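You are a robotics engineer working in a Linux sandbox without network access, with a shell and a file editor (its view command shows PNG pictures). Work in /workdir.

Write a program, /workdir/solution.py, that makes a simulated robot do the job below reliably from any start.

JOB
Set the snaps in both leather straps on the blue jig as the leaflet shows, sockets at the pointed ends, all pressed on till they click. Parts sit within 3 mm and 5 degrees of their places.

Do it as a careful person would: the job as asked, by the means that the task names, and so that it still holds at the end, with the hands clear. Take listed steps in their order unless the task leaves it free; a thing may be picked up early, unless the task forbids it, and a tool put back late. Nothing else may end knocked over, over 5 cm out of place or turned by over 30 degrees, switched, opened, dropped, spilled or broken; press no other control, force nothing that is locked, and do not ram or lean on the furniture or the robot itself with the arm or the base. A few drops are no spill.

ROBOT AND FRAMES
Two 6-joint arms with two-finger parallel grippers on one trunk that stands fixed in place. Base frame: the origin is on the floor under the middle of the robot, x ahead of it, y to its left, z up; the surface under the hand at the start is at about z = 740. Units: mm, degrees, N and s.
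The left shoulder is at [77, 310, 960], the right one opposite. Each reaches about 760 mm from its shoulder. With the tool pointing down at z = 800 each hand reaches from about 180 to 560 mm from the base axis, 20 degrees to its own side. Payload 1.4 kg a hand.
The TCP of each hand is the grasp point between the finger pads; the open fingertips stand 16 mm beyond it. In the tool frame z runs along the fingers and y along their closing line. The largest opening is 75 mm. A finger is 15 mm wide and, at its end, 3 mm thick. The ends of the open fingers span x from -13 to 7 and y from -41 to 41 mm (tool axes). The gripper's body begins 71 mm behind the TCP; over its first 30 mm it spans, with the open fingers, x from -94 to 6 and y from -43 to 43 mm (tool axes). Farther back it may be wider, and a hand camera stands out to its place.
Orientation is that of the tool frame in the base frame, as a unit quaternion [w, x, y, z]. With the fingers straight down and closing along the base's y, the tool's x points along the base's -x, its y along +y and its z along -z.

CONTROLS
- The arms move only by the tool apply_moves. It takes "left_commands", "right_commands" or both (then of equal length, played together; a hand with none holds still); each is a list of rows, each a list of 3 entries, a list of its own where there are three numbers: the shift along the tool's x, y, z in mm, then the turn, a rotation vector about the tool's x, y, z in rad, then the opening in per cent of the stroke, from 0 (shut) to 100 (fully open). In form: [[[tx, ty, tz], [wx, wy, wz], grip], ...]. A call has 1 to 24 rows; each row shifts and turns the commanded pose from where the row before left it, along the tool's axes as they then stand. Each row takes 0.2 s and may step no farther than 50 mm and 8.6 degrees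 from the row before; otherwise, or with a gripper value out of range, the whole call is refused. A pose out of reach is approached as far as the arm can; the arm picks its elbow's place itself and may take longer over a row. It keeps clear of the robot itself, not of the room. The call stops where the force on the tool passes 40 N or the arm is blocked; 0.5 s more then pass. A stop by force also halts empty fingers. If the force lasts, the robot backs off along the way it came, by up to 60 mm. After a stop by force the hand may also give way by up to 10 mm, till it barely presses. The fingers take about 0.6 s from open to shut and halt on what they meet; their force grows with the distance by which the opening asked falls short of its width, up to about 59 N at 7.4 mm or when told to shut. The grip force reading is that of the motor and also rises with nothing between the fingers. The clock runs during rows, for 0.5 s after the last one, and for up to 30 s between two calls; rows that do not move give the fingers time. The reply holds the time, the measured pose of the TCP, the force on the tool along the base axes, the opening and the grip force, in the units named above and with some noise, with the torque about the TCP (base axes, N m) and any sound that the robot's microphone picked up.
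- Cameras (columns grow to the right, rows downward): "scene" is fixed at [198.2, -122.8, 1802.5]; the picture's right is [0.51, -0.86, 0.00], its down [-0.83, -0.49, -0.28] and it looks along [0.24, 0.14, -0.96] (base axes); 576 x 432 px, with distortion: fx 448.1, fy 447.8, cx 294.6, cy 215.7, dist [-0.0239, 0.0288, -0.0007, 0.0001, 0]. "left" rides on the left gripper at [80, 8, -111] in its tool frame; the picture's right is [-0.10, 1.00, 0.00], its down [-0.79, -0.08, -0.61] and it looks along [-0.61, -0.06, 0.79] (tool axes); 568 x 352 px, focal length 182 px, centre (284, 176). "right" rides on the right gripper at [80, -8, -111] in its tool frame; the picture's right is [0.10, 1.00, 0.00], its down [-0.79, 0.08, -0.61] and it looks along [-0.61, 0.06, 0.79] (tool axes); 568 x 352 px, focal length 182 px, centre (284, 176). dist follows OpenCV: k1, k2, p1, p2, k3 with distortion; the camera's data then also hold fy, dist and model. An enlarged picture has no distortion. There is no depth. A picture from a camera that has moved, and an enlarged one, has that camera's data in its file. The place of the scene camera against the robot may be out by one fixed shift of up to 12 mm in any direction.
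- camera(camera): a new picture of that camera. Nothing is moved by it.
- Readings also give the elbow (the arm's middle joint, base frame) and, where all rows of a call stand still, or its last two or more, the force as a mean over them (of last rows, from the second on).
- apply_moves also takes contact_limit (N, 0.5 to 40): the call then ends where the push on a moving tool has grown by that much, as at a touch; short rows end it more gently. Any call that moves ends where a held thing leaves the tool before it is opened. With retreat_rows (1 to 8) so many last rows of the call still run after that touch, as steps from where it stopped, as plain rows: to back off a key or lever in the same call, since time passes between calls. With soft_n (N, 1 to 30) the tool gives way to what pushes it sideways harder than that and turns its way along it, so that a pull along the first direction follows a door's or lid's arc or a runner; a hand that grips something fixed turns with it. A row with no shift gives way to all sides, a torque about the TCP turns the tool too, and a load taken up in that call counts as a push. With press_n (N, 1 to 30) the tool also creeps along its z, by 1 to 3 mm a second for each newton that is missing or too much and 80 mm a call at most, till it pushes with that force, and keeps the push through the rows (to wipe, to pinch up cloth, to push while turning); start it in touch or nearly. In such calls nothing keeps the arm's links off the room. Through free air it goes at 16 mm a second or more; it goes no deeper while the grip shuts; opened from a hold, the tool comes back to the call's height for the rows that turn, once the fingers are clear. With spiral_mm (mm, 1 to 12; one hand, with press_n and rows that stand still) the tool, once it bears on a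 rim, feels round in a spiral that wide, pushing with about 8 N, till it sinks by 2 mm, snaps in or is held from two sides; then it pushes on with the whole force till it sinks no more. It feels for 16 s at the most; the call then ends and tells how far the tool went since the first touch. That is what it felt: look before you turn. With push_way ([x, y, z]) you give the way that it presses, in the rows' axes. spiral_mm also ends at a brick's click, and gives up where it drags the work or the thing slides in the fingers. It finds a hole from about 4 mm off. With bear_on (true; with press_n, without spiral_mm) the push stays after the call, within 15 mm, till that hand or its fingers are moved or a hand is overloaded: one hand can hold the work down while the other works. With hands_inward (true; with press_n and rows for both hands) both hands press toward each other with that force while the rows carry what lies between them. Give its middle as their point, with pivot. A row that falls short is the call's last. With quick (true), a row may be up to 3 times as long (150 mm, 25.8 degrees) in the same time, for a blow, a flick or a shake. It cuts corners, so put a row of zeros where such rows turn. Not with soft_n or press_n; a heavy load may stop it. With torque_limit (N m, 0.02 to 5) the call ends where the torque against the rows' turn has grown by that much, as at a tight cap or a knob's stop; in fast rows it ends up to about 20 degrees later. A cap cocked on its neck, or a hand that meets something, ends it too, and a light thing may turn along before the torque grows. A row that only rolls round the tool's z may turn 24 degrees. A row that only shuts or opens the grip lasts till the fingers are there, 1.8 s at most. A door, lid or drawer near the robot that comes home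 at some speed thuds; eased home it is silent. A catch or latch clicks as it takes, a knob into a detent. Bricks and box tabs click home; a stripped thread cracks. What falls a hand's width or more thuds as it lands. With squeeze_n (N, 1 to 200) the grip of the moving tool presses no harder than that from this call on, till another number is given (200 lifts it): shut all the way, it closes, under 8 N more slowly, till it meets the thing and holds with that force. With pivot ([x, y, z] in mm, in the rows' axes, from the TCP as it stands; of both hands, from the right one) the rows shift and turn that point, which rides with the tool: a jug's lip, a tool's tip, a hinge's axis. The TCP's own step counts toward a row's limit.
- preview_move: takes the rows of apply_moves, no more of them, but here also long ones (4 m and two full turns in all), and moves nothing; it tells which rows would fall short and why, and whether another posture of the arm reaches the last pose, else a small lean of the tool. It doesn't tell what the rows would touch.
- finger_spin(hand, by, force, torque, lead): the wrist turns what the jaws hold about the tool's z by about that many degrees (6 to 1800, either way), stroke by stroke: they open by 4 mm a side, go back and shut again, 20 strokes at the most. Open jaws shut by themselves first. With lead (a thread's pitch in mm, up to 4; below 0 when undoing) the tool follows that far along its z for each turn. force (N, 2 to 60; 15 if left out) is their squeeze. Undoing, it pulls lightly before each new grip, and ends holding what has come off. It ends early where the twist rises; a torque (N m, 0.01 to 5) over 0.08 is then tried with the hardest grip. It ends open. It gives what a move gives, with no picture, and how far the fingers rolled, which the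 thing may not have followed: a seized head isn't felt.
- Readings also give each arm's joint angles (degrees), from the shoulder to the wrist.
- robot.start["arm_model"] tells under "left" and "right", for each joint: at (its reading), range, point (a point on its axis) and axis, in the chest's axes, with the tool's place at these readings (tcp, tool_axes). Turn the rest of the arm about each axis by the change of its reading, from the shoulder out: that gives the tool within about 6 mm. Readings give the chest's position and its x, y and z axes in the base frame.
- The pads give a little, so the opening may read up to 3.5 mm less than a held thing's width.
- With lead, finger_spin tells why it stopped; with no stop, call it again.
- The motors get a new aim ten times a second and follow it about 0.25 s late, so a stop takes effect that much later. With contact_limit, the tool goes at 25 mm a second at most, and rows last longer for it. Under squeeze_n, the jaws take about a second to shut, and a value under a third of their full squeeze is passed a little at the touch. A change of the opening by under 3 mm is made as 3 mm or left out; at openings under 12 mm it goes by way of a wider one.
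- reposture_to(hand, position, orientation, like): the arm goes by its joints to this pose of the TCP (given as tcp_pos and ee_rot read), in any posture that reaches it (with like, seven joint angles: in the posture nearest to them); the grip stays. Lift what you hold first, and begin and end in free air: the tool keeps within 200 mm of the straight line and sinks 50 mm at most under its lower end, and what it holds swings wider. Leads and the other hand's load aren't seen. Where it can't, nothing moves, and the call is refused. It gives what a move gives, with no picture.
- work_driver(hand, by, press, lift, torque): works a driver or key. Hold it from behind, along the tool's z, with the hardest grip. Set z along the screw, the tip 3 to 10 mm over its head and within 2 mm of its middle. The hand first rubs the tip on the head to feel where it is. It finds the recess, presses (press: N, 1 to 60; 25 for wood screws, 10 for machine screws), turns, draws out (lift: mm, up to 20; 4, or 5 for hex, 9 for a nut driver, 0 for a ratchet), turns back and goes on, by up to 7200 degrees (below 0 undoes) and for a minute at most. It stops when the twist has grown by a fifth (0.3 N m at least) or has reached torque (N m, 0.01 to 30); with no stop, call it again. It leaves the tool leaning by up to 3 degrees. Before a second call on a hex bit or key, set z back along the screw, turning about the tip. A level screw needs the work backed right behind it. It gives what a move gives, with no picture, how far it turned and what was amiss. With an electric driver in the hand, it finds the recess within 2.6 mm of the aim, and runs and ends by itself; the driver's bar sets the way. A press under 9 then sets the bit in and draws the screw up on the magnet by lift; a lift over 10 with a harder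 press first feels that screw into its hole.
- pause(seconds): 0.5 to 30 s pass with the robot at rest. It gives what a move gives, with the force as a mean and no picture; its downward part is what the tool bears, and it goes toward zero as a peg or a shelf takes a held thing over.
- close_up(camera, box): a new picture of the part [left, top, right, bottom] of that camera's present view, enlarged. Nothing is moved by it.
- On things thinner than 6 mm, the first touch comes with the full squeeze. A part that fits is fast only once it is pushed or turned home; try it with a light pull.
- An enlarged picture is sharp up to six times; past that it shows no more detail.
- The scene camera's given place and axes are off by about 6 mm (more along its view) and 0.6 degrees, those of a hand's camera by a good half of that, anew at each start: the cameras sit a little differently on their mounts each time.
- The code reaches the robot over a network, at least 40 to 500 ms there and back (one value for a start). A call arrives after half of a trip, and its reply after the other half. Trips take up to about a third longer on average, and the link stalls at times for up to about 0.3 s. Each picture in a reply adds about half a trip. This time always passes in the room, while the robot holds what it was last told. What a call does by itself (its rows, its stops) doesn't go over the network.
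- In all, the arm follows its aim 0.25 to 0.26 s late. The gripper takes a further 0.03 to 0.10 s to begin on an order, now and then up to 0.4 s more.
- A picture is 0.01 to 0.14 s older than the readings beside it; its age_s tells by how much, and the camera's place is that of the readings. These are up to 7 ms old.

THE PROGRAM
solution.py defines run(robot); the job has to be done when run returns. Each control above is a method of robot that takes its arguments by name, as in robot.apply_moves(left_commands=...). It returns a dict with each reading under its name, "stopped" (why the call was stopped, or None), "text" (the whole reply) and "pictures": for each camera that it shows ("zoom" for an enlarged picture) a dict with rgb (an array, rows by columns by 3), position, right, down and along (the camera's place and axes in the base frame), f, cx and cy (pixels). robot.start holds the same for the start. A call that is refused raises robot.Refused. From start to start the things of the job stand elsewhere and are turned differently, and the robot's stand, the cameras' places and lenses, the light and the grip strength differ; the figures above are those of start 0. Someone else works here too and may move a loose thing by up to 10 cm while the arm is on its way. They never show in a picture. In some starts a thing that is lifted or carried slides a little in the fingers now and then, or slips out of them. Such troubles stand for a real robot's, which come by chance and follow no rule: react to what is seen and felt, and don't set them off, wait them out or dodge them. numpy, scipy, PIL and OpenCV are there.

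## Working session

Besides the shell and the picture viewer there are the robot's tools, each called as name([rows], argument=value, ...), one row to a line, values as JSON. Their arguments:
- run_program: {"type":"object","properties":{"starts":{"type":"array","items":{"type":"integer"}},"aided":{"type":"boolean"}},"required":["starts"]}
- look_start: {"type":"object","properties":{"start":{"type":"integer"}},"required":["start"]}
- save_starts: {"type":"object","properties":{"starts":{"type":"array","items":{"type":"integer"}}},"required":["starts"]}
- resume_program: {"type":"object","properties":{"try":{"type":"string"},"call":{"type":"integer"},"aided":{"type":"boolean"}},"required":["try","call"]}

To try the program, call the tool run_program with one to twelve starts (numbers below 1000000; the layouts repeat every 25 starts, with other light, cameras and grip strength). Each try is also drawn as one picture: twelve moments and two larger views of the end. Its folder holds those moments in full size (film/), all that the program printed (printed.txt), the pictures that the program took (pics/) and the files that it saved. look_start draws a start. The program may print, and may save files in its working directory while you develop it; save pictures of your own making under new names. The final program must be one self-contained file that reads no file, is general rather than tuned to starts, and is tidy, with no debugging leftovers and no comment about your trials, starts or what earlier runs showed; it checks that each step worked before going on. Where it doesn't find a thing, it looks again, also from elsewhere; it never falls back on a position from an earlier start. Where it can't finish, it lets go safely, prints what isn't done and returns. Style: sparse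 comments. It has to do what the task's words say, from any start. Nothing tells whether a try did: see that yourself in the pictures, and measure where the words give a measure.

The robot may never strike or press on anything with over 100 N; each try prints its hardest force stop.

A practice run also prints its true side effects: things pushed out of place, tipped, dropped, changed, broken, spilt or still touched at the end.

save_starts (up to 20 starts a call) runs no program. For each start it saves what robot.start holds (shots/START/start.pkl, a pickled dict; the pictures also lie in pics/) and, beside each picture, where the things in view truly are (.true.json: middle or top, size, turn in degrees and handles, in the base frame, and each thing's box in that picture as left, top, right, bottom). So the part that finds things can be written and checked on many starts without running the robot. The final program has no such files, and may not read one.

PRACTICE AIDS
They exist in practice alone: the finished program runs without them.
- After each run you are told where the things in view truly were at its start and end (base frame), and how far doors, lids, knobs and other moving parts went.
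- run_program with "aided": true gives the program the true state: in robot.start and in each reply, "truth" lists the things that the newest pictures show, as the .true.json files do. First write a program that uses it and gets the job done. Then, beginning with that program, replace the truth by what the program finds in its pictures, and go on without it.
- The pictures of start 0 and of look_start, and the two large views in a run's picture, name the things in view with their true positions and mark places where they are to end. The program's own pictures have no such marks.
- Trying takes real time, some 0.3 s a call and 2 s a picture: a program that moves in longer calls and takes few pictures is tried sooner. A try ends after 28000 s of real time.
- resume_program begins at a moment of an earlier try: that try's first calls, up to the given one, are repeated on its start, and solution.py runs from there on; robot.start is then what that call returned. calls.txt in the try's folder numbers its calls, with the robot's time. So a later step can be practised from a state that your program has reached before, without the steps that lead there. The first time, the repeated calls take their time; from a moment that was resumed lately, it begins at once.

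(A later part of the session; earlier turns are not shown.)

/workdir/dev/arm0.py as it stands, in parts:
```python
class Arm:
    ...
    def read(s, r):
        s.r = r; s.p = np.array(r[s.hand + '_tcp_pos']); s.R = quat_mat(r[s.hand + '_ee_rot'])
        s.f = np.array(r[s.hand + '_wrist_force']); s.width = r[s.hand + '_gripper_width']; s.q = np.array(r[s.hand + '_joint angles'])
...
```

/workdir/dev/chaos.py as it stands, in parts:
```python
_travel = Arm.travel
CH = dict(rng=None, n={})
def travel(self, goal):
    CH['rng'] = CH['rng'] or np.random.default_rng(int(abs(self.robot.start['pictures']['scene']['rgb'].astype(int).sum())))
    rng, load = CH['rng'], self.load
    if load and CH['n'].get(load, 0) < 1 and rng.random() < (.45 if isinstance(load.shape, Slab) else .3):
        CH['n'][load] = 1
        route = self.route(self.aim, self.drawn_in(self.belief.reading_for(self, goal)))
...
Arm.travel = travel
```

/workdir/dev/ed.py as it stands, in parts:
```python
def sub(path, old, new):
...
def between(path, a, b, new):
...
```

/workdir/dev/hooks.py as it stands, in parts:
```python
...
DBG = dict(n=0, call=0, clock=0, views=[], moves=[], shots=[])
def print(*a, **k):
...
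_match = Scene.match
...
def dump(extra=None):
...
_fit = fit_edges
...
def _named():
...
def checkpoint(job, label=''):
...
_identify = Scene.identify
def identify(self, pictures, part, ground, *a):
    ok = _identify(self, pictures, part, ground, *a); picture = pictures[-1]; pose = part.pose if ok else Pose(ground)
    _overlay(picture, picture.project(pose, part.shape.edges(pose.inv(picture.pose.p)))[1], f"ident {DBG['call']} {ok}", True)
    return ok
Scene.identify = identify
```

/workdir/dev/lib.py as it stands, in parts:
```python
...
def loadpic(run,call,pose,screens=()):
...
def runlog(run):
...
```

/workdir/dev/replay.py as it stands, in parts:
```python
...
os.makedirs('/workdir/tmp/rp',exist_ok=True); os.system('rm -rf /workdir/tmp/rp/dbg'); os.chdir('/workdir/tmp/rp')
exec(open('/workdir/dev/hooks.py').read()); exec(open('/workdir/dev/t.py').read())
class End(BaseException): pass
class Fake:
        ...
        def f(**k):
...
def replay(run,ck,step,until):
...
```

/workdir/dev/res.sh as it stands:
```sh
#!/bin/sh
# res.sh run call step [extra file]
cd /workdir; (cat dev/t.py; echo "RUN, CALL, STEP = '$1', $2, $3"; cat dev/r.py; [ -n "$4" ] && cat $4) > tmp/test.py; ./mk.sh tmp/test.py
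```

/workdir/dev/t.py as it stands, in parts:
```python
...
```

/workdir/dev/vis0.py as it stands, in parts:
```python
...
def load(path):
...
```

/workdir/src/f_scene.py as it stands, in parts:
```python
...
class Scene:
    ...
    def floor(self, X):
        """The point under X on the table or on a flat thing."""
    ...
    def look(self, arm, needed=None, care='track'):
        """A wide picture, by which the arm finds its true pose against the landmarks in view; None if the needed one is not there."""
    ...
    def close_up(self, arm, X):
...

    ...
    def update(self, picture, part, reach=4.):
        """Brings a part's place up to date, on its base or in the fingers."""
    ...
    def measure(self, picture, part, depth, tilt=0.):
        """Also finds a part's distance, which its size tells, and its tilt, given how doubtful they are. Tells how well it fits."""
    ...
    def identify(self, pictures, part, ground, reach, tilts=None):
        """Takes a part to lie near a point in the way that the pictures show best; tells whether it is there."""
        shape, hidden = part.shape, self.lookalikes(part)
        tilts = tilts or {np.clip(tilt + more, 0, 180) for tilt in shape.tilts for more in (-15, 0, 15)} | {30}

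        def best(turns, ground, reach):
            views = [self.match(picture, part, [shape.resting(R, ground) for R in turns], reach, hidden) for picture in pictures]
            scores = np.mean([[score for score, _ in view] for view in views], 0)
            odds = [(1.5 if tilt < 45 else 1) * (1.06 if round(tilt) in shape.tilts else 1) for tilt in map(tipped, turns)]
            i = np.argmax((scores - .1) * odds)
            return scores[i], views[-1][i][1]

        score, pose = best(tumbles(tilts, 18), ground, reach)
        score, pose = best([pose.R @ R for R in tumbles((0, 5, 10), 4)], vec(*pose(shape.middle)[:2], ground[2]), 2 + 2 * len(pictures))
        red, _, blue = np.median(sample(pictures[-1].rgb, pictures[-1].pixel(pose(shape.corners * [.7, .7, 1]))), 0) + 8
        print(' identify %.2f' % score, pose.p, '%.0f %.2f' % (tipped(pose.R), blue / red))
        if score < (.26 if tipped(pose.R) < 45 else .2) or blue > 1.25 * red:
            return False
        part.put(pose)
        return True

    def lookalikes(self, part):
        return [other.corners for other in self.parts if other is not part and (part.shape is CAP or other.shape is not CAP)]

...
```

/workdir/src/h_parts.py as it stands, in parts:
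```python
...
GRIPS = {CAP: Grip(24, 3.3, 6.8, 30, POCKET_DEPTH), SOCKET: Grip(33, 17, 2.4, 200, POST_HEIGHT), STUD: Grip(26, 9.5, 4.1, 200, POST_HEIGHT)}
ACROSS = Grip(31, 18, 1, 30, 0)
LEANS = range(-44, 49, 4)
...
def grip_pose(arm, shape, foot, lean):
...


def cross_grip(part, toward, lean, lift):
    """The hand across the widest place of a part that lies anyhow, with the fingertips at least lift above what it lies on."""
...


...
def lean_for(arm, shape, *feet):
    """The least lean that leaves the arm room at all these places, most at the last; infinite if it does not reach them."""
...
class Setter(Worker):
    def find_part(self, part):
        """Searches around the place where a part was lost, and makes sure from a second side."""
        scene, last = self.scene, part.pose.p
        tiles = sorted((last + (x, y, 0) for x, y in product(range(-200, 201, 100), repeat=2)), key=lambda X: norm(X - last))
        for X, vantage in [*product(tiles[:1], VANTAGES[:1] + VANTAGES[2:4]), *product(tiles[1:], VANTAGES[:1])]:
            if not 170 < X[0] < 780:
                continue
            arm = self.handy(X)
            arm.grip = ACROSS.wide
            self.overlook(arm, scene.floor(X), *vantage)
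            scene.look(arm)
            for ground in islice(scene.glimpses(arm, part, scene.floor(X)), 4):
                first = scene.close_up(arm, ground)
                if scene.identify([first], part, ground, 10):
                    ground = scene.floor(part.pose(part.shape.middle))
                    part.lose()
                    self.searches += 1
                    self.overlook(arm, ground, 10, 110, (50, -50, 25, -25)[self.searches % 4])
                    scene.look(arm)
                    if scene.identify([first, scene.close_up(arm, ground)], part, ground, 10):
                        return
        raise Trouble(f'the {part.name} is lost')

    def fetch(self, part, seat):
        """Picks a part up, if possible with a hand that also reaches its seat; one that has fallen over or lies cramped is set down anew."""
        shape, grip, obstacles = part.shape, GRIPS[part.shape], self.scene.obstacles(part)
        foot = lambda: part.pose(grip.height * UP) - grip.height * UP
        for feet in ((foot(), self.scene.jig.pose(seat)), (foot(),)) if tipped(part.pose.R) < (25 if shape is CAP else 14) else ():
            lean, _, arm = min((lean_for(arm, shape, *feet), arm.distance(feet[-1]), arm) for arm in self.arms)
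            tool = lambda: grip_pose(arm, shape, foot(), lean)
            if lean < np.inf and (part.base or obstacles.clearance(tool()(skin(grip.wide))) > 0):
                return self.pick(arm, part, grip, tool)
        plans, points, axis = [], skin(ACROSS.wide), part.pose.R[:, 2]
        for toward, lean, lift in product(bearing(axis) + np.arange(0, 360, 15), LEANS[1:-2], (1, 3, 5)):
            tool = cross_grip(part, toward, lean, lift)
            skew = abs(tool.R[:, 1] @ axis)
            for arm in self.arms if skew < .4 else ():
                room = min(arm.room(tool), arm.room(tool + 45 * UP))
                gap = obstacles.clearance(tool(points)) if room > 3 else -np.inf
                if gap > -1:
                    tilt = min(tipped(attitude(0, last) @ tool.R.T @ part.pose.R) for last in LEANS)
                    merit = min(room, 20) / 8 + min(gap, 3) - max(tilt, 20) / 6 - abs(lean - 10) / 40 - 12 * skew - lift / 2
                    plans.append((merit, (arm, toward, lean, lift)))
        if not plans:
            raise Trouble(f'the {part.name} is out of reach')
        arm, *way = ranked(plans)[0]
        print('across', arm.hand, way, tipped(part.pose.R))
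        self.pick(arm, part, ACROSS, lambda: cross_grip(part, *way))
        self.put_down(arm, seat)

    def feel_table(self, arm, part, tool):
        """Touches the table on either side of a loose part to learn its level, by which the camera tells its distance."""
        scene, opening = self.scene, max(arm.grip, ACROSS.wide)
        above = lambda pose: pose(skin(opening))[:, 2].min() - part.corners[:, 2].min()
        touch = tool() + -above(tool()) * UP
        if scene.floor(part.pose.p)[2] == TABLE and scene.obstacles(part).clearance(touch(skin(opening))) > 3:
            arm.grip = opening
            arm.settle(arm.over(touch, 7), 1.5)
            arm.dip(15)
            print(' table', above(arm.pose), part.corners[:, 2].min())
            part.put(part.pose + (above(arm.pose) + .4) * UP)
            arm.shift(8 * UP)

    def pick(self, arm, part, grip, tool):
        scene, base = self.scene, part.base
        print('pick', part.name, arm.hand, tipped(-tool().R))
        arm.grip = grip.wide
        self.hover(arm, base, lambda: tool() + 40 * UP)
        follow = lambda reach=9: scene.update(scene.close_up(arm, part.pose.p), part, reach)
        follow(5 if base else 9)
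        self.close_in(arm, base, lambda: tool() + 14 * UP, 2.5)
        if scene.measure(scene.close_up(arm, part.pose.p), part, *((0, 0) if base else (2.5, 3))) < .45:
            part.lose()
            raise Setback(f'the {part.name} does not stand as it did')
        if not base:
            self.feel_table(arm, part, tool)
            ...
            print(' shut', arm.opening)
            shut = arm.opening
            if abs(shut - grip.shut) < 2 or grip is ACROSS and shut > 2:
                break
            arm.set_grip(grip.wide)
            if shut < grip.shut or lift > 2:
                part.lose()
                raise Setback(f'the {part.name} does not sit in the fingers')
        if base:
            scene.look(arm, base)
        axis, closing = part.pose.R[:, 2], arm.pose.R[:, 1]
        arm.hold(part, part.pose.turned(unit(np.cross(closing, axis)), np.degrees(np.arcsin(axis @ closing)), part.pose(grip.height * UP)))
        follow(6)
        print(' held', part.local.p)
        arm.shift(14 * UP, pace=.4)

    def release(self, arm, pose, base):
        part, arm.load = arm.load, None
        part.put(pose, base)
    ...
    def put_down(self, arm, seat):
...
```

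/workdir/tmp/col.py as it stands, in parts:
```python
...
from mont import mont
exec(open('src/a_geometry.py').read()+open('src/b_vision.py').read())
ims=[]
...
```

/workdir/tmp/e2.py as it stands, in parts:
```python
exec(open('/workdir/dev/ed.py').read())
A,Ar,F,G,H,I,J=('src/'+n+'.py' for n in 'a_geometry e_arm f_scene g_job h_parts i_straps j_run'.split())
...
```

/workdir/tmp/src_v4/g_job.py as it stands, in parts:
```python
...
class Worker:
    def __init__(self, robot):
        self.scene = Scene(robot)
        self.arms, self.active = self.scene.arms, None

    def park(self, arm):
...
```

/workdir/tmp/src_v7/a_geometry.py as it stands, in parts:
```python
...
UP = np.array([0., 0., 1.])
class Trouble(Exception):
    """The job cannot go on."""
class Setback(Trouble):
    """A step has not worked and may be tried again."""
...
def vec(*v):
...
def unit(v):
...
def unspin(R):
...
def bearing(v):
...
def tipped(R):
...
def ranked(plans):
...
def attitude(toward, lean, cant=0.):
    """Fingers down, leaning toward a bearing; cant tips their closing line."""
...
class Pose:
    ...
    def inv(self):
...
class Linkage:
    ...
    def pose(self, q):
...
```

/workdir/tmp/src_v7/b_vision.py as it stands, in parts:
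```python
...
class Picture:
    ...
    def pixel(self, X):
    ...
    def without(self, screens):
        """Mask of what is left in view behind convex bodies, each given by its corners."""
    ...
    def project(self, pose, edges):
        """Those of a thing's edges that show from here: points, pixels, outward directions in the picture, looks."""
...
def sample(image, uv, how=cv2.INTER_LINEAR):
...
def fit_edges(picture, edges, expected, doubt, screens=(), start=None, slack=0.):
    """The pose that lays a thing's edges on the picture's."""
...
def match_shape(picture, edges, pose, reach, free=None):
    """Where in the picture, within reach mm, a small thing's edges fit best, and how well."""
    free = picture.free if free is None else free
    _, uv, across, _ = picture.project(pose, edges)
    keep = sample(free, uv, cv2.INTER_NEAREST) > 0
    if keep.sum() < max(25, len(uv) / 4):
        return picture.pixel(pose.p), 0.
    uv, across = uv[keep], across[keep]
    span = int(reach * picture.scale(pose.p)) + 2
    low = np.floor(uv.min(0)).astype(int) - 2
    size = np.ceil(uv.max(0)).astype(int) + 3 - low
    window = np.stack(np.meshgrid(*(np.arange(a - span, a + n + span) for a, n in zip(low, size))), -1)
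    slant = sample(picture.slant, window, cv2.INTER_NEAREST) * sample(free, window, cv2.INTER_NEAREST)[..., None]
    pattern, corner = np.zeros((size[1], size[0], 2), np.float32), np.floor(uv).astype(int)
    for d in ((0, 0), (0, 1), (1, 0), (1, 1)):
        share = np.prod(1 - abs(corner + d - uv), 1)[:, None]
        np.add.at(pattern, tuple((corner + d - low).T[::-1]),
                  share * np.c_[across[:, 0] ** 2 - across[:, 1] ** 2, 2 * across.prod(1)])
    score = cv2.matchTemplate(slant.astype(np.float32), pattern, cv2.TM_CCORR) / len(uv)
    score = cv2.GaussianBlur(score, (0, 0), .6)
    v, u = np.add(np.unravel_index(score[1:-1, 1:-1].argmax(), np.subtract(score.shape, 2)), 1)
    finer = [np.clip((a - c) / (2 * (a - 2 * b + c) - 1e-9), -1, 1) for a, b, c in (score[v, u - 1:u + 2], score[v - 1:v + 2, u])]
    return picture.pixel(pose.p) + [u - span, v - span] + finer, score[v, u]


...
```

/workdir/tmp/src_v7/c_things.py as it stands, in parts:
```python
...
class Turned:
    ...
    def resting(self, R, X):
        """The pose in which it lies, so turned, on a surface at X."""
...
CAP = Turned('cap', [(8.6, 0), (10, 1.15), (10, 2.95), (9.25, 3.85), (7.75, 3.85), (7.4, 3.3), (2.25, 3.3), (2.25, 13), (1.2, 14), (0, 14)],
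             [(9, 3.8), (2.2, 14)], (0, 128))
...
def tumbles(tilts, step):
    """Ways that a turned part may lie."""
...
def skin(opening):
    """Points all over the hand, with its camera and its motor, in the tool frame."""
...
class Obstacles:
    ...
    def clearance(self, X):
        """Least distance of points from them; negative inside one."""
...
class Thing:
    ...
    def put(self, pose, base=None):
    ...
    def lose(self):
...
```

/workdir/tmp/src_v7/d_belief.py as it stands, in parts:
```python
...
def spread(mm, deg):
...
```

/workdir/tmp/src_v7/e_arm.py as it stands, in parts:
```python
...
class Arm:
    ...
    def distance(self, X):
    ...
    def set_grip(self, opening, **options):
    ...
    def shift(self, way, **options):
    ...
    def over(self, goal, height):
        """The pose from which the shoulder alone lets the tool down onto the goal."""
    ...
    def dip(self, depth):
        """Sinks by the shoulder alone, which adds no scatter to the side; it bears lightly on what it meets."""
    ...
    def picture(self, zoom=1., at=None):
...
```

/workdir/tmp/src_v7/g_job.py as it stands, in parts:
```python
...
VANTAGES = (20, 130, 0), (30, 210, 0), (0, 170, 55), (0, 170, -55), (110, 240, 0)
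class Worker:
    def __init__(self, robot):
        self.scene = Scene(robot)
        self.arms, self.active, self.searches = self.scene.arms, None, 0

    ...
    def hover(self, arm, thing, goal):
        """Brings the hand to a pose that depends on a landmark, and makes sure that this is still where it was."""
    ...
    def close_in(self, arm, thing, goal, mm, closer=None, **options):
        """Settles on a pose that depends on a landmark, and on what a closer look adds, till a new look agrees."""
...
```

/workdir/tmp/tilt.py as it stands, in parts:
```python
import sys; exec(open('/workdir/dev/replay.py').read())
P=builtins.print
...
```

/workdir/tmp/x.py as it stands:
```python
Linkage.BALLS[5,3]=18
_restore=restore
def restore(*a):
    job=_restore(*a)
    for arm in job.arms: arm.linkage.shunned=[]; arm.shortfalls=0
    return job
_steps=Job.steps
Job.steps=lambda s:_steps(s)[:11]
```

View /workdir/tmp/a.png

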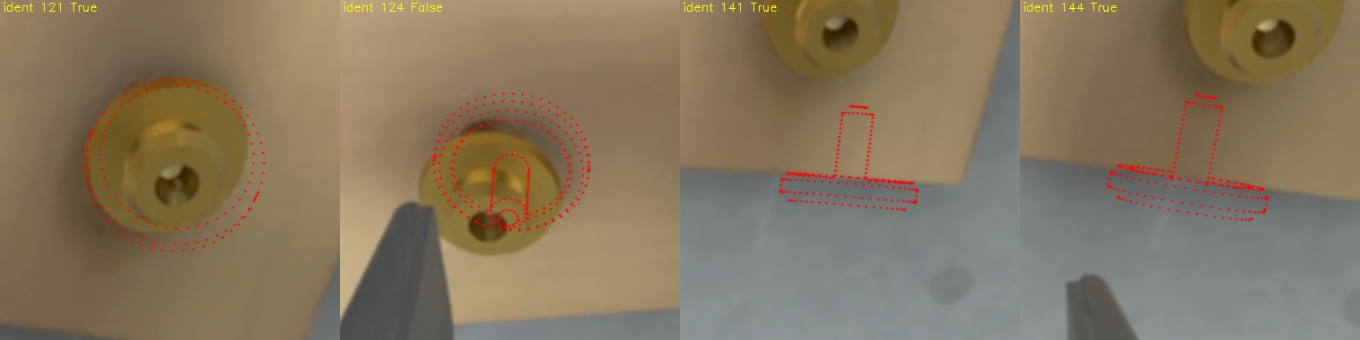

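```bash
cd /workdir && cp -r src tmp/src_v8 && cat > tmp/id1.py <<'EOF'
exec(open('/workdir/dev/replay.py').read())
import copy
REC=[]; _id=Scene.identify
def names(): return {id(v):k for k,v in _named().items()}
def snap(o):
    import io; f=io.BytesIO(); nm=names()
    class P(pickle.Pickler):
        def persistent_id(s,o): return 'robot' if isinstance(o,Spy) else nm.get(id(o))
    P(f).dump(o); return f.getvalue()
def lite(p):
    q=copy.copy(p); q.__dict__=dict(p.__dict__); q.__dict__.pop('slant',None); q.rgb=q.rgb.astype(np.float16); return q
def ident(self,pictures,part,ground,reach,tilts=None):
    if tilts is None:
        T=[]
        for c in range(DBG['call'],DBG['call']-4,-1):
            T+=[(t['name'],t['centre'],t.get('tilt')) for t in DBG['replies'].get(c,(0,0,{}))[2].get('truth') or []]
        REC.append(dict(run=RUN,call=DBG['call'],truth=T,blob=snap((self,[lite(p) for p in pictures],part,ground,reach))))
    return _identify(self,pictures,part,ground,reach,tilts)
Scene.identify=ident
RUN=sys.argv[1]; exec(open('/workdir/dev/chaos.py').read())
try: replay(RUN,None,None,int(sys.argv[2]))
except End: pass
pickle.dump(REC,open(f'/workdir/tmp/ids_{RUN}.pkl','wb')); builtins.print(RUN,len(REC),DBG['call'])
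EOF
(time python3 tmp/id1.py 035_start141 330 2>&1 | tail -3) 2>&1 | grep -v "^$\|user\|sys" & (sleep 3; python3 tmp/id1.py 035_start131 420 2>&1 | tail -3); wait
```

```text
035_start131 33 420
035_start141 80 330
real	1m35.932s
```

```bash
cd /workdir && tail -4 runs/035_start134/log.txt | cut -c1-100; grep -n "FAILED" runs/035_*/printed.txt; (python3 tmp/id1.py 035_start134 900 2>&1 | tail -1) & (sleep 3; python3 tmp/id1.py 035_start128 320 2>&1 | tail -1); wait; ls -la tmp/ids*
```

```text
[661] TRUTH scene strap rest [657.0, 72.0, 747.0] -95.0 0
[661] TRUTH scene nickel parts board [567.0, -266.0, 752.0] -70.0 0
[661] TRUTH scene brass parts board [541.0, 350.0, 752.0] -115.0 0
[661] TRUTH scene leaflet [834.0, 3.0, 873.0] -91.0 0
runs/035_start128/printed.txt:1:FAILED 320 <run_path>.Trouble: the brass cap is not where it was
runs/035_start131/printed.txt:1:FAILED 542 <run_path>.Trouble: the brass cap is not where it was
runs/035_start134/printed.txt:1:FAILED 658 <run_path>.Trouble: the brass stud is out of reach
runs/035_start141/printed.txt:1:FAILED 548 <run_path>.Trouble: the brass cap is not where it was
035_start134 10 662
035_start128 31 320
-rw-r--r-- 1 agent agent  65918330 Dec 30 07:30 tmp/ids_035_start128.pkl
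-rw-r--r-- 1 agent agent  64602496 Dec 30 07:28 tmp/ids_035_start131.pkl
-rw-r--r-- 1 agent agent  20212797 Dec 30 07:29 tmp/ids_035_start134.pkl
-rw-r--r-- 1 agent agent 146664856 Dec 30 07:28 tmp/ids_035_start141.pkl
```

```bash
cd /workdir && cat > tmp/id2.py <<'EOF'
exec(open('/workdir/dev/replay.py').read())
import io
def unsnap(b):
    d=dict(_named(),robot=None)
    class U(pickle.Unpickler):
        def persistent_load(s,k): return d[k]
    return U(io.BytesIO(b)).load()
def cases():
    for f in sorted(glob.glob('/workdir/tmp/ids_*.pkl')):
        for r in pickle.load(open(f,'rb')):
            sc,pics,part,ground,reach=unsnap(r['blob'])
            for p in pics: p.rgb=p.rgb.astype(np.float32)
            known=[p.pose(p.shape.middle) for p in sc.parts if p is not part and p.shape is part.shape]
            ts=[(vec(*c),t) for n,c,t in r['truth'] if part.metal in n and part.shape.name in n and all(norm((vec(*c)-q)[:2])>9 for q in known)]
            yield (r['run'][-3:],r['call']),sc,pics,part,ground,reach,ts
    for run in sorted(glob.glob('/workdir/runs/029_*')):
        for s in runlog(run)['extra']:
            job=restore(f"{run}/ck_{s['ck']}.pkl",Fake(run.split('/')[-1])); sc=job.scene; arm=job.arms[s['arm']]; c,p,R=s['pics'][1]
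            pic=loadpic(run,c,Pose(p,R),arm.corners)
            yield (run[-3:],c),sc,[pic],sc.parts[s['part']],sc.floor(s['C']),10,[(s['C'],s['tilt'])]
def old(self,pictures,part,ground,reach):
    shape, hidden = part.shape, self.lookalikes(part)
    tilts = {np.clip(tilt + more, 0, 180) for tilt in shape.tilts for more in (-15, 0, 15)} | {30}
    def best(turns, ground, reach):
        views = [_match(self,picture, part, [shape.resting(R, ground) for R in turns], reach, hidden) for picture in pictures]
        scores = np.mean([[score for score, _ in view] for view in views], 0)
        odds = [(1.5 if tilt < 45 else 1) * (1.06 if round(tilt) in shape.tilts else 1) for tilt in map(tipped, turns)]
        i = np.argmax((scores - .1) * odds)
        return scores[i], [v[i] for v in views]
    score, v = best(tumbles(tilts, 18), ground, reach); pose=v[-1][1]
    return best([pose.R @ R for R in tumbles((0, 5, 10), 4)], vec(*pose(shape.middle)[:2], ground[2]), 2 + 2 * len(pictures))
if __name__=='__main__' and len(sys.argv)>1 and sys.argv[1]=='make':
    out={}
    for k,(key,sc,pics,part,ground,reach,ts) in enumerate(cases()):
        if k%2==int(sys.argv[2]):
            s,v=old(sc,pics,part,ground,reach); out[key]=[(a,p.p,p.R) for a,p in v]
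    pickle.dump(out,open(f'/workdir/tmp/idbest{sys.argv[2]}.pkl','wb'))
EOF
time ( python3 tmp/id2.py make 0 & (sleep 2; python3 tmp/id2.py make 1); wait )
cat > tmp/id3.py <<'EOF'
exec(open('/workdir/tmp/id2.py').read())
B={**pickle.load(open('/workdir/tmp/idbest0.pkl','rb')),**pickle.load(open('/workdir/tmp/idbest1.pkl','rb'))}
rows=[]
for key,sc,pics,part,ground,reach,ts in cases():
    s,p,R=B[key][-1]; pose=Pose(p,R); pic=pics[-1]; shape=part.shape; hidden=sc.lookalikes(part)
    mid=pose(shape.middle); sight=unit(mid-pic.pose.p)
    lab=any(norm(np.cross(c-mid,sight))<11 and norm(c-mid)<25 for c,t in ts); tt=[t for c,t in ts if norm(c-mid)<25]
    edges=shape.edges(pose.inv(pic.pose.p)); f=_fit(pic,edges,pose,spread(.5,3)+block_diag(np.outer(sight,sight)*9,np.zeros((3,3))),hidden,slack=.6)
    X,uv,ac,_=pic.project(f.pose,edges); free=pic.without(hidden); keep=sample(free,uv,0)>0
    sl=sample(pic.slant,uv); v=(sl[:,0]*(ac[:,0]**2-ac[:,1]**2)+sl[:,1]*2*ac.prod(1))*keep
    ang=np.degrees(np.arctan2(ac[:,1],ac[:,0]))%180; sect=[v[(ang//45)==i].sum()/max((keep&((ang//45)==i)).sum(),5) for i in range(4)]
    hull=np.zeros(pic.free.shape,np.uint8); cv2.fillConvexPoly(hull,cv2.convexHull(np.round(pic.pixel(pose(shape.corners*[.8,.8,1]))).astype(np.int32)),1)
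    seen=(free[hull>0]>0).mean() if hull.any() else 0
    red,gr,blue=np.median(sample(pic.rgb,pic.pixel(pose(shape.corners*[.7,.7,1]))),0)+8
    rows.append((key,part.name,lab,len(pics),[a for a,_,_ in B[key]],tipped(R),tt[:1],f.share,f.bulk,min(sect),v[keep].mean() if keep.any() else 0,seen,blue/red,gr/red))
pickle.dump(rows,open('/workdir/tmp/idrows.pkl','wb'))
EOF
python3 tmp/id3.py; cat > tmp/id4.py <<'EOF'
import pickle,numpy as np
R=pickle.load(open('/workdir/tmp/idrows.pkl','rb'))
fm=lambda r:f"{r[0][0]}:{r[0][1]} {r[1][0]}{r[1].split()[1][:2]} sc {'/'.join('%.2f'%a for a in r[4])} t{r[5]:.0f}{r[6]} sh%.2f bu%.2f sect%.2f v%.2f seen%.2f b%.2f g%.2f"%r[7:]
T=[r for r in R if r[2]]; F=[r for r in R if not r[2]]; print(len(T),len(F))
for nm,S in (('T',T),('F',F)):
    A=np.array([(r[4][-1],*r[7:12]) for r in S]); print(nm); print(np.round(np.percentile(A,(0,5,25,50,75,95,100),axis=0),2).T)
print('weak true'); [print(fm(r)) for r in sorted(T,key=lambda r:r[9])[:14]]
print('strong false'); [print(fm(r)) for r in sorted(F,key=lambda r:-r[9])[:14]]
EOF
python3 tmp/id4.py
```

```text
126 113
T
[[ 0.    0.31  0.39  0.43  0.49  0.55  0.57]
 [ 0.    0.48  0.5   0.5   0.53  0.66  0.68]
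 [ 0.    0.65  0.83  0.89  0.91  0.95  0.98]
 [-0.12  0.27  0.4   0.44  0.48  0.58  0.67]
 [-0.13  0.34  0.45  0.49  0.55  0.63  0.69]
 [ 0.    1.    1.    1.    1.    1.    1.  ]]
F
[[ 0.    0.09  0.18  0.19  0.23  0.45  0.49]
 [ 0.    0.01  0.22  0.33  0.39  0.65  0.69]
 [ 0.    0.18  0.35  0.4   0.48  0.92  0.95]
 [-0.26 -0.07  0.05  0.13  0.16  0.42  0.53]
 [ 0.    0.1   0.18  0.21  0.24  0.51  0.57]
 [ 0.    0.07  1.    1.    1.    1.    1.  ]]
weak true
134:653 bst sc 0.00 t113[24] sh0.00 bu0.00 sect-0.12 v-0.13 seen0.00 b0.92 g0.96
t13:199 bca sc 0.20 t118[128] sh0.51 bu0.65 sect0.03 v0.19 seen1.00 b0.55 g0.85
131:411 bca sc 0.24 t128[127] sh0.63 bu0.82 sect0.05 v0.31 seen0.72 b0.28 g0.69
rt0:93 bca sc 0.27 t109[128] sh0.45 bu0.53 sect0.16 v0.25 seen1.00 b0.50 g0.82
128:124 bca sc 0.31 t119[128] sh0.43 bu0.57 sect0.19 v0.30 seen1.00 b0.32 g0.77
131:371 bca sc 0.25/0.28 t128[127] sh0.66 bu0.89 sect0.25 v0.35 seen0.71 b0.29 g0.71
rt0:166 nca sc 0.33 t134[128] sh0.51 bu0.86 sect0.26 v0.36 seen1.00 b0.91 g1.00
128:217 bca sc 0.31 t119[128] sh0.47 bu0.63 sect0.28 v0.34 seen1.00 b0.32 g0.76
128:262 bca sc 0.31 t119[128] sh0.48 bu0.63 sect0.28 v0.33 seen1.00 b0.32 g0.75
128:187 bca sc 0.32 t119[128] sh0.47 bu0.63 sect0.29 v0.34 seen1.00 b0.32 g0.76
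rt0:97 bca sc 0.34 t138[128] sh0.47 bu0.65 sect0.30 v0.35 seen1.00 b0.39 g0.83
rt0:170 nca sc 0.35 t133[128] sh0.51 bu0.70 sect0.30 v0.40 seen1.00 b0.91 g1.00
t13:81 nca sc 0.36 t0[0] sh0.50 bu0.83 sect0.32 v0.39 seen1.00 b0.84 g0.94
rt0:290 nca sc 0.32 t0[0] sh0.50 bu0.81 sect0.33 v0.38 seen1.00 b0.89 g1.00
strong false
134:292 nca sc 0.44/0.48 t0[0] sh0.50 bu0.93 sect0.53 v0.54 seen1.00 b0.84 g0.94
131:229 bca sc 0.42/0.48 t0[0] sh0.50 bu0.91 sect0.47 v0.55 seen1.00 b0.32 g0.77
131:200 bca sc 0.47/0.45 t0[0] sh0.50 bu0.95 sect0.45 v0.53 seen1.00 b0.32 g0.77
131:197 bca sc 0.49 t0[0] sh0.50 bu0.93 sect0.45 v0.57 seen1.00 b0.33 g0.76
134:289 nca sc 0.45 t0[0] sh0.50 bu0.92 sect0.44 v0.51 seen1.00 b0.82 g0.93
131:250 bca sc 0.45 t0[0] sh0.50 bu0.92 sect0.42 v0.53 seen1.00 b0.29 g0.74
131:253 bca sc 0.42/0.42 t0[0] sh0.50 bu0.88 sect0.41 v0.48 seen1.00 b0.29 g0.75
131:226 bca sc 0.44 t0[0] sh0.50 bu0.92 sect0.40 v0.51 seen1.00 b0.30 g0.75
141:284 bca sc 0.30 t18[] sh0.46 bu0.59 sect0.34 v0.42 seen0.23 b0.35 g0.71
131:414 bca sc 0.25/0.30 t128[127] sh0.67 bu0.93 sect0.32 v0.41 seen0.88 b0.29 g0.72
131:359 bca sc 0.23/0.29 t128[127] sh0.66 bu0.91 sect0.28 v0.41 seen0.91 b0.30 g0.72
128:108 bca sc 0.31 t118[] sh0.53 bu0.73 sect0.28 v0.36 seen1.00 b1.47 g1.21
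131:402 bca sc 0.15/0.26 t128[127] sh0.55 bu0.91 sect0.27 v0.36 seen0.28 b0.32 g0.73
131:383 bca sc 0.23/0.27 t128[127] sh0.69 bu0.94 sect0.26 v0.37 seen0.73 b0.29 g0.70
real	1m28.591s
user	2m44.983s
sys	0m1.534s
```

```bash
cd /workdir && cat > tmp/id4.py <<'EOF'
import pickle,numpy as np
R=pickle.load(open('/workdir/tmp/idrows.pkl','rb'))
fm=lambda r:f"{r[0][0]}:{r[0][1]} {r[1][0]}{r[1].split()[1][:2]} sc {'/'.join('%.2f'%a for a in r[4])} t{r[5]:.0f}{r[6]} sh%.2f bu%.2f sect%.2f v%.2f seen%.2f b%.2f g%.2f"%r[7:]
T=[r for r in R if r[6]]; F=[r for r in R if not r[6]]; print(len(T),len(F))
print('weak true'); [print(fm(r)) for r in sorted(T,key=lambda r:r[8])[:12]]
print('strong false'); [print(fm(r)) for r in sorted(F,key=lambda r:-r[8])[:14]]
for m in ('brass','nickel'): print(m,np.round(np.percentile([r[12:14] for r in T if m in r[1] and r[8]>.6],(0,5,50,95,100),axis=0).T,2))
EOF
python3 tmp/id4.py
```

```text
142 97
weak true
134:653 bst sc 0.00 t113[24] sh0.00 bu0.00 sect-0.12 v-0.13 seen0.00 b0.92 g0.96
rt0:93 bca sc 0.27 t109[128] sh0.45 bu0.53 sect0.16 v0.25 seen1.00 b0.50 g0.82
128:124 bca sc 0.31 t119[128] sh0.43 bu0.57 sect0.19 v0.30 seen1.00 b0.32 g0.77
128:187 bca sc 0.32 t119[128] sh0.47 bu0.63 sect0.29 v0.34 seen1.00 b0.32 g0.76
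128:217 bca sc 0.31 t119[128] sh0.47 bu0.63 sect0.28 v0.34 seen1.00 b0.32 g0.76
128:262 bca sc 0.31 t119[128] sh0.48 bu0.63 sect0.28 v0.33 seen1.00 b0.32 g0.75
rt0:97 bca sc 0.34 t138[128] sh0.47 bu0.65 sect0.30 v0.35 seen1.00 b0.39 g0.83
t13:199 bca sc 0.20 t118[128] sh0.51 bu0.65 sect0.03 v0.19 seen1.00 b0.55 g0.85
rt0:321 bso sc 0.51 t180[180] sh0.50 bu0.70 sect0.41 v0.47 seen1.00 b0.38 g0.82
rt0:170 nca sc 0.35 t133[128] sh0.51 bu0.70 sect0.30 v0.40 seen1.00 b0.91 g1.00
t13:111 nso sc 0.46 t0[0] sh0.50 bu0.73 sect0.47 v0.55 seen1.00 b0.95 g0.99
rt3:314 nso sc 0.39 t0[0] sh0.50 bu0.74 sect0.43 v0.48 seen1.00 b0.83 g0.93
strong false
141:283 bca sc 0.22 t7[] sh0.50 bu0.76 sect0.09 v0.20 seen0.09 b0.32 g0.75
128:108 bca sc 0.31 t118[] sh0.53 bu0.73 sect0.28 v0.36 seen1.00 b1.47 g1.21
141:234 bca sc 0.19 t135[] sh0.44 bu0.68 sect0.04 v0.38 seen0.01 b0.30 g0.77
141:121 bca sc 0.39 t128[] sh0.50 bu0.60 sect0.25 v0.35 seen0.30 b0.34 g0.80
141:284 bca sc 0.30 t18[] sh0.46 bu0.59 sect0.34 v0.42 seen0.23 b0.35 g0.71
141:196 bca sc 0.24 t15[] sh0.45 bu0.55 sect0.09 v0.21 seen0.05 b0.31 g0.75
141:172 bca sc 0.22 t138[] sh0.44 bu0.52 sect0.16 v0.22 seen1.00 b0.56 g0.80
131:355 bca sc 0.20 t109[] sh0.43 bu0.51 sect0.16 v0.21 seen1.00 b0.49 g0.77
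134:649 bst sc 0.24 t143[] sh0.41 bu0.51 sect0.14 v0.24 seen1.00 b0.46 g0.74
131:311 bca sc 0.21 t113[] sh0.42 bu0.51 sect0.15 v0.20 seen1.00 b0.50 g0.78
131:398 bca sc 0.20 t109[] sh0.43 bu0.50 sect0.19 v0.22 seen1.00 b0.49 g0.76
141:242 bca sc 0.21 t106[] sh0.37 bu0.49 sect0.18 v0.21 seen1.00 b0.58 g0.81
141:262 bca sc 0.21 t109[] sh0.39 bu0.48 sect0.19 v0.24 seen1.00 b0.58 g0.82
141:315 bca sc 0.21 t128[] sh0.38 bu0.48 sect0.16 v0.22 seen1.00 b0.60 g0.83
brass [[0.23 0.28 0.33 0.42 1.  ]
 [0.65 0.69 0.76 0.84 1.01]]
nickel [[0.81 0.82 0.89 0.97 1.01]
 [0.92 0.93 0.98 1.01 1.02]]
```

```bash
cd /workdir && grep -h "  table " runs/03[2-5]*/log.txt | awk '{printf "%.1f ", $3}'; echo; sed -n '/^\[200\]/,/^\[222\]/p' runs/035_start131/log.txt | cut -c1-120 | head -40;  sed -n '/^\[318\]/,/^\[350\]/p' runs/035_start131/log.txt | cut -c1-150 | head -40
```

```text
0.7 0.8 1.4 1.7 0.9 0.4 0.8 1.0 0.4 0.7 0.7 6.1 5.9 0.7 0.7 7.8 4.9 8.8 8.2 
[200]  identify 0.46 [514.89  70.47 740.  ] 0 0.32
[200]  lies [-22.34  77.9  -12.79] 0.0
[200] pick brass cap right 27.999999999999996
[203]    reg r jig seek True 0.93/0.98 [-1.76  0.66 -0.61 -0.09  0.13  0.21]
[203]    reg r board aside True 0.93/0.98 [ 0.31  0.47 -0.64 -0.26 -0.05 -0.11]
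[205]    settle 2.5 1 [-0.71 -1.31  0.45] room 21
[205]    settle 2.5 0 [-0.71 -1.31  0.45] room 21
[206]    measure brass cap [ 0.13 -0.33  1.45] tilt -0.4 score 0.36 bulk 0.89
[209]    settle 1.5 3 [0.18 0.29 0.98] room 22
[210]  table 6.145610269212966 741.3860181607132
[214]    settle [1.8 1.8 1.8] 2 [-0.46  0.04 -1.22] room 31
[217]    settle (1.4, 1.4, 1) 2 [ 0.37  0.37 -0.72] room 33
[218]    settle (1.4, 1.4, 1) 0 [-0.34  0.42 -0.78] room 33
[218]  at [-0.27  0.42 -0.75]
[219]  shut 0.0
[220] SETBACK the brass cap does not sit in the fingers
[224]    reg l jig seek True 0.86/0.96 [ 1.17 -1.04  0.71 -0.12 -0.19 -0.01]
[224]    reg l board aside True 0.98/1.00 [-0.   -0.15  0.37  0.12 -0.02 -0.01]
[225]  glimpse [513.85  70.6  748.49]
[226]  identify 0.44 [517.09  68.8  740.  ] 0 0.30
[228]    reg l jig seek True 0.88/0.96 [-3.5   0.95 -0.15  0.17  0.3  -0.19]
[228]    reg l board aside True 0.99/1.00 [-0.02  0.14 -0.78 -0.17 -0.19 -0.  ]
[229]  identify 0.45 [517.45  68.98 740.  ] 0 0.32
[229]  lies [-20.11  76.64 -12.79] 0.0
[229] pick brass cap right 27.999999999999996
[232]    reg r jig seek True 0.89/0.97 [-0.2   0.29  0.11  0.08  0.06  0.11]
[232]    reg r board aside True 0.86/0.95 [ 0.28  0.24 -0.44 -0.13 -0.07 -0.1 ]
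[235]    settle 2.5 2 [ 0.24 -0.76 -1.43] room 20
[235]    settle 2.5 0 [ 0.24 -0.76 -1.43] room 20
[236]    measure brass cap [-0.18  0.06  1.27] tilt -0.4 score 0.36 bulk 0.87
[237]    settle 1.5 1 [0.28 1.23 0.69] room 22
[238]  table 5.9053765872117765 741.1992060100696
[241]    settle [1.8 1.8 1.8] 1 [-0.77 -0.41  0.81] room 30
[242]    settle (1.4, 1.4, 1) 0 [0.76 0.91 0.68] room 32
[242]  at [0.76 0.86 0.67]
[243]  shut 0.0
[244] SETBACK the brass cap does not sit in the fingers
[248]    reg l jig seek True 0.86/0.95 [ 1.2  -0.75  0.69 -0.05 -0.11  0.1 ]
[248]    reg l board aside True 0.98/1.00 [-0.17 -0.18  0.4   0.13 -0.06  0.01]
[249]  glimpse [513.84  70.33 748.49]
[318]    reg l board seek True 0.97/1.00 [-1.2   0.22 -0.87  0.07  0.12  0.27]
[318]    reg l jig aside True 0.90/0.97 [-0.27  0.17  0.03 -0.05 -0.1  -0.01]
[319]  identify 0.32 [541.64 158.33 761.22] 128 0.23
[319]  lies [-43.58 168.09   8.35] 127.82985518716684
[319] across left [np.float64(253.83530151717912), 40, 1] 127.82985518716684
[319] pick brass cap left 40.00000000000001
[321]    reg l board seek True 0.77/0.88 [ 1.43 -4.51  5.53 -0.37 -0.83  0.36]
[324]    settle 2.5 2 [ 0.3  -0.35  1.03] room 10
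[324]    settle 2.5 0 [ 0.3  -0.35  1.03] room 10
[325]    measure brass cap [-0.08 -0.82  0.8 ] tilt 0.1 score 0.22 bulk 0.63
[328]    settle [1.8 1.8 1.8] 2 [-1.13 -0.64 -1.3 ] room 12
[337]    settle (1.4, 1.4, 1) 8 [-0.29  0.84 -1.33] room 14
[342]    settle (1.4, 1.4, 1) 4 [ 0.7   0.05 -0.92] room 12
[345]    settle (1.4, 1.4, 1) 2 [-0.34 -0.4  -0.18] room 13
[346]    settle (1.4, 1.4, 1) 0 [ 0.45 -1.15 -1.06] room 13
[346]  at [ 0.51 -1.15 -1.07]
[347]  shut 0.0
[348] SETBACK the brass cap does not sit in the fingers
[351]    reg l board seek True 0.98/1.00 [-5.96  2.09  0.05  0.27  0.32 -0.57]
[352]  glimpse [500.42 153.96 768.  ]
[353]  identify 0.18 [501.93 150.33 760.99] 10 0.52
[353]  glimpse [596.16 146.44 760.  ]
[354]  identify 0.18 [605.68 152.09 761.76] 116 0.81
[354]  glimpse [535.89 112.77 760.  ]
[355]  identify 0.20 [527.99 115.87 769.69] 109 0.49
[355]  glimpse [546.58 170.38 760.  ]
[356]  identify 0.25 [555.19 167.18 761.21] 128 0.28
[358]    reg l board seek True 0.99/1.00 [-9.47  0.97 -1.6   0.36  0.04 -0.62]
[359]  identify 0.26 [554.88 167.04 761.21] 128 0.30
[359]  lies [-32.36 177.86   8.34] 127.82985518716684
[359] across left [np.float64(321.3353015171791), 40, 1] 127.82985518716684
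[359] pick brass cap left 40.00000000000001
[361]    reg l board seek True 0.95/0.99 [-8.95 -0.01  0.43  0.02  0.32 -0.9 ]
[362] SETBACK the brass cap is not where it was
[365]    reg l board seek True 0.98/1.00 [-3.67  1.31  1.4   0.12  0.1  -0.32]
[366]  glimpse [505.33 150.22 760.  ]
[367]  identify 0.18 [504.07 151.05 760.99] 10 0.52
[367]  glimpse [549.06 170.27 760.  ]
[368]  identify 0.27 [556.75 166.78 761.21] 128 0.28
[370]    reg l board seek True 0.97/1.00 [-5.55  2.37 -0.42  0.03  0.42 -0.33]
```

```bash
cd /workdir && cat > tmp/ed1.py <<'EOF'
exec(open('/workdir/dev/ed.py').read())
sub('src/b_vision.py', "keep = sample(free, uv, cv2.INTER_NEAREST) > 0\n    if keep.sum() < max(25", "keep = sample(free if reach < 10 else picture.free, uv, cv2.INTER_NEAREST) > 0\n    if keep.sum() < max(25")
between('src/f_scene.py', "        red, _, blue = np.median(sample(pictures[-1].rgb", "    def lookalikes", '''        picture = pictures[-1]
        bulk = fit_edges(picture, shape.edges(pose.inv(picture.pose.p)), pose, spread(1, 3), hidden, slack=.6).bulk
        inside = picture.pixel(pose(shape.corners * [.7, .7, 1]))
        red, _, blue = np.median(sample(picture.rgb, inside), 0) + 8
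        shown = sample(picture.without(hidden), inside, cv2.INTER_NEAREST).mean()
        print(' identify %.2f %.2f %.2f' % (score, bulk, shown), pose.p, '%.0f %.2f' % (tipped(pose.R), blue / red))
        if score + bulk < .8 or shown < .5 or blue > 1.25 * red:
            return False
        part.put(pose)
        return True

''')
between('src/h_parts.py', "    def find_part(self, part):", "            if not 170 < X[0]", '''    def find_part(self, part):
        """Searches around the place where a part was lost, and makes sure from a second side."""
        scene, last, turned = self.scene, part.pose.p, VANTAGES[2:4]
        tiles = sorted((last + (x, y, 0) for x, y in product(range(-300, 301, 100), repeat=2)), key=lambda X: norm(X - last))
        rounds = (tiles[:1], VANTAGES[:1] + turned), (tiles[1:21], VANTAGES[:1]), (tiles[1:9], turned), (tiles[21:], VANTAGES[:1])
        for X, vantage in (view for views in rounds for view in product(*views)):
''')
sub('src/h_parts.py', "if not 170 < X[0] < 780:", "if not 170 < X[0] < 780 or abs(X[1]) > 640:")
between('src/h_parts.py', "    def fetch(self, part, seat):", "    def feel_table", '''    def fetch(self, part, seat):
        """Picks a part up, if possible with a hand that also reaches its seat; one that has fallen over or lies cramped is set down anew."""
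        shape, grip, obstacles = part.shape, GRIPS[part.shape], self.scene.obstacles(part)
        foot = lambda: part.pose(grip.height * UP) - grip.height * UP
        plain = tipped(part.pose.R) < (25 if shape is CAP else 14) and len(self.misses) < 2
        for feet in ((foot(), self.scene.jig.pose(seat)), (foot(),)) * bool(plain):
            lean, _, arm = min((lean_for(arm, shape, *feet), arm.distance(feet[-1]), arm) for arm in self.arms)
            tool = lambda: grip_pose(arm, shape, foot(), lean)
            if lean < np.inf and (part.base or obstacles.clearance(tool()(skin(grip.wide))) > 0):
                return self.pick(arm, part, grip, tool)
        arm, *way = self.way_across(part)
        print('across', arm.hand, way, tipped(part.pose.R))
        self.pick(arm, part, ACROSS, lambda: cross_grip(part, *way))
        self.put_down(arm, seat)

    def way_across(self, part):
        """The hand and the cross grip that have the most room and view, let the part be stood up, and have not failed."""
        obstacles, plans, points = self.scene.obstacles(part), [], skin(ACROSS.wide)
        axis, middle = part.pose.R[:, 2], part.pose(part.shape.middle)
        for toward, lean, lift in product(bearing(axis) + np.arange(0, 360, 15), LEANS[1:-1], (1, 3, 5)):
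            tool = cross_grip(part, toward, lean, lift)
            skew = abs(tool.R[:, 1] @ axis)
            for arm in self.arms if skew < .4 else ():
                room = min(arm.room(tool), arm.room(tool + 45 * UP))
                gap = obstacles.clearance(tool(points)) if room > 3 else -np.inf
                if gap > -5:
                    view = obstacles.clearance(np.linspace(middle, tool(arm.mount.p) + 7 * UP, 28)[3:])
                    tilt = min(tipped(attitude(0, last) @ tool.R.T @ part.pose.R) for last in LEANS)
                    merit = min(room, 20) / 8 + min(gap, 3, 3 * gap + 2) + min(view, 8) / 3
                    cost = np.interp(tilt, (20, 60, 70, 180), (0, 1.5, 4, 22)) + abs(lean - 5) / 20 + 12 * skew + lift / 2
                    tried = sum(4 * np.exp(-norm(unspin(tool.R @ miss.T)) / .5) for miss in self.misses)
                    plans.append((merit - cost - tried, (arm, toward, lean, lift)))
        if not plans:
            raise Trouble(f'the {part.name} is out of reach')
        return ranked(plans)[0]

''')
sub('src/h_parts.py', "            part.put(part.pose + (above(arm.pose) + .4) * UP)\n", "            if above(arm.pose) < 3.5:\n                part.put(part.pose + (above(arm.pose) + .4) * UP)\n")
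between('src/h_parts.py', "        arm.grip = grip.wide\n        self.hover(arm, base", "        if base:\n            scene.look(arm, base)", '''        self.misses.append(tool().R)
        arm.grip = grip.wide
        self.hover(arm, base, lambda: tool() + 40 * UP)
        follow = lambda reach=9: scene.update(scene.close_up(arm, part.pose.p), part, reach)
        follow(5 if base else 9)
        self.close_in(arm, base, lambda: tool() + 14 * UP, 2.5)
        if scene.measure(scene.close_up(arm, part.pose.p), part, *((0, 0) if base else (2.5, 3))) < .45:
            part.lose()
            raise Setback(f'the {part.name} does not stand as it did')
        if not base and grip is not ACROSS:
            self.feel_table(arm, part, tool)
            follow()
        for lift in (0, 1.2, 2.4):
            if grip is ACROSS:
                self.close_in(arm, None, lambda: arm.over(tool(), 6), 1.3, follow, slack=2)
                arm.dip(arm.pose.p[2] - tool().p[2] + 2)
            else:
                self.close_in(arm, base, lambda: tool() + lift * UP, (1.4, 1.4, 1), None if base else follow)
            print(' at', arm.pose.p - tool().p)
            arm.set_grip(0, squeeze_n=grip.squeeze)
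            print(' shut', arm.opening)
            shut = arm.opening
            if abs(shut - grip.shut) < 2 or grip is ACROSS and shut > 2:
                break
            arm.set_grip(grip.wide)
            if shut < grip.shut or lift > 2:
                part.lose()
                raise Setback(f'the {part.name} does not sit in the fingers')
''')
sub('src/h_parts.py', "        arm.shift(14 * UP, pace=.4)\n\n    def release", "        arm.shift(14 * UP, pace=.4)\n        self.misses.clear()\n\n    def release")
sub('src/g_job.py', "self.arms, self.active, self.searches = self.scene.arms, None, 0", "self.arms, self.active = self.scene.arms, None\n        self.searches, self.misses = 0, []")
EOF
python3 tmp/ed1.py && cat dev/ed.py && sed -n '/def identify/,/def lookalikes/p' src/f_scene.py | tail -14
```

```text
def sub(path, old, new):
    path='/workdir/'+path; s=open(path).read(); assert s.count(old)==1, (path, s.count(old), old); open(path,'w').write(s.replace(old,new))
def between(path, a, b, new):
    path='/workdir/'+path; s=open(path).read(); i=s.index(a); j=s.index(b,i) if b else len(s); open(path,'w').write(s[:i]+new+s[j:])
        score, pose = best(tumbles(tilts, 18), ground, reach)
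        score, pose = best([pose.R @ R for R in tumbles((0, 5, 10), 4)], vec(*pose(shape.middle)[:2], ground[2]), 2 + 2 * len(pictures))
        picture = pictures[-1]
        bulk = fit_edges(picture, shape.edges(pose.inv(picture.pose.p)), pose, spread(1, 3), hidden, slack=.6).bulk
        inside = picture.pixel(pose(shape.corners * [.7, .7, 1]))
        red, _, blue = np.median(sample(picture.rgb, inside), 0) + 8
        shown = sample(picture.without(hidden), inside, cv2.INTER_NEAREST).mean()
        print(' identify %.2f %.2f %.2f' % (score, bulk, shown), pose.p, '%.0f %.2f' % (tipped(pose.R), blue / red))
        if score + bulk < .8 or shown < .5 or blue > 1.25 * red:
            return False
        part.put(pose)
        return True

    def lookalikes(self, part):
```

```bash
cd /workdir && python3 - <<'EOF'
exec(open('/workdir/dev/ed.py').read())
sub('src/h_parts.py', "LEANS[1:-1]", "LEANS[1:-2]")
open('dev/hooks.py','a').write('''_find_part = Setter.find_part
def find_part(self, part):
    checkpoint(self, 'find'); return _find_part(self, part)
Setter.find_part = find_part
''')
EOF
cat > tmp/mkck.py <<'EOF'
exec(open('/workdir/dev/replay.py').read())
exec(open('/workdir/dev/chaos.py').read())
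os.system('rm -f /workdir/tmp/rp/ck_*')
try: replay(sys.argv[1],None,None,int(sys.argv[2]))
except End: pass
os.system(f'grep "identify\|CHECK\|SETB" log.txt | cut -c1-100; cp ck_{sys.argv[2]}.pkl /workdir/runs/{sys.argv[1]}/')
EOF
python3 tmp/mkck.py 035_start141 111;  grep "====" runs/035_start1{28,31,34}/log.txt | awk -F: '{a[$1]=$2} END{for(k in a) print k,a[k]}'; echo "Worker.misses = []" > tmp/x.py; dev/res.sh 035_start141 111 2 tmp/x.py
```

```text
[26] CHECKPOINT step 0 34.4
[57]  identify 0.41 0.80 1.00 [405.85 -20.94 752.5 ] 0 0.31
[57] CHECKPOINT step 1 81.0
[91]  identify 0.36 0.78 1.00 [447.87 -14.5  752.51] 0 0.33
[91] CHECKPOINT step 2 131.4
[111] SETBACK the brass cap has slipped out
[111] CHECKPOINT find 161.6
runs/035_start134/log.txt [623] ==== 13 brass stud (85, 24, 3.8) 1156.1
runs/035_start131/log.txt [285] ==== 3 brass cap (85, 24, -3.6) 435.5
runs/035_start128/log.txt [84] ==== 2 brass cap (43, 24, -3.6) 110.4/workdir/tmp/mkck.py:6: SyntaxWarning: invalid escape sequence '\|'
  os.system(f'grep "identify\|CHECK\|SETB" log.txt | cut -c1-100; cp ck_{sys.argv[2]}.pkl /workdir/runs/{sys.argv[1]}/')
```

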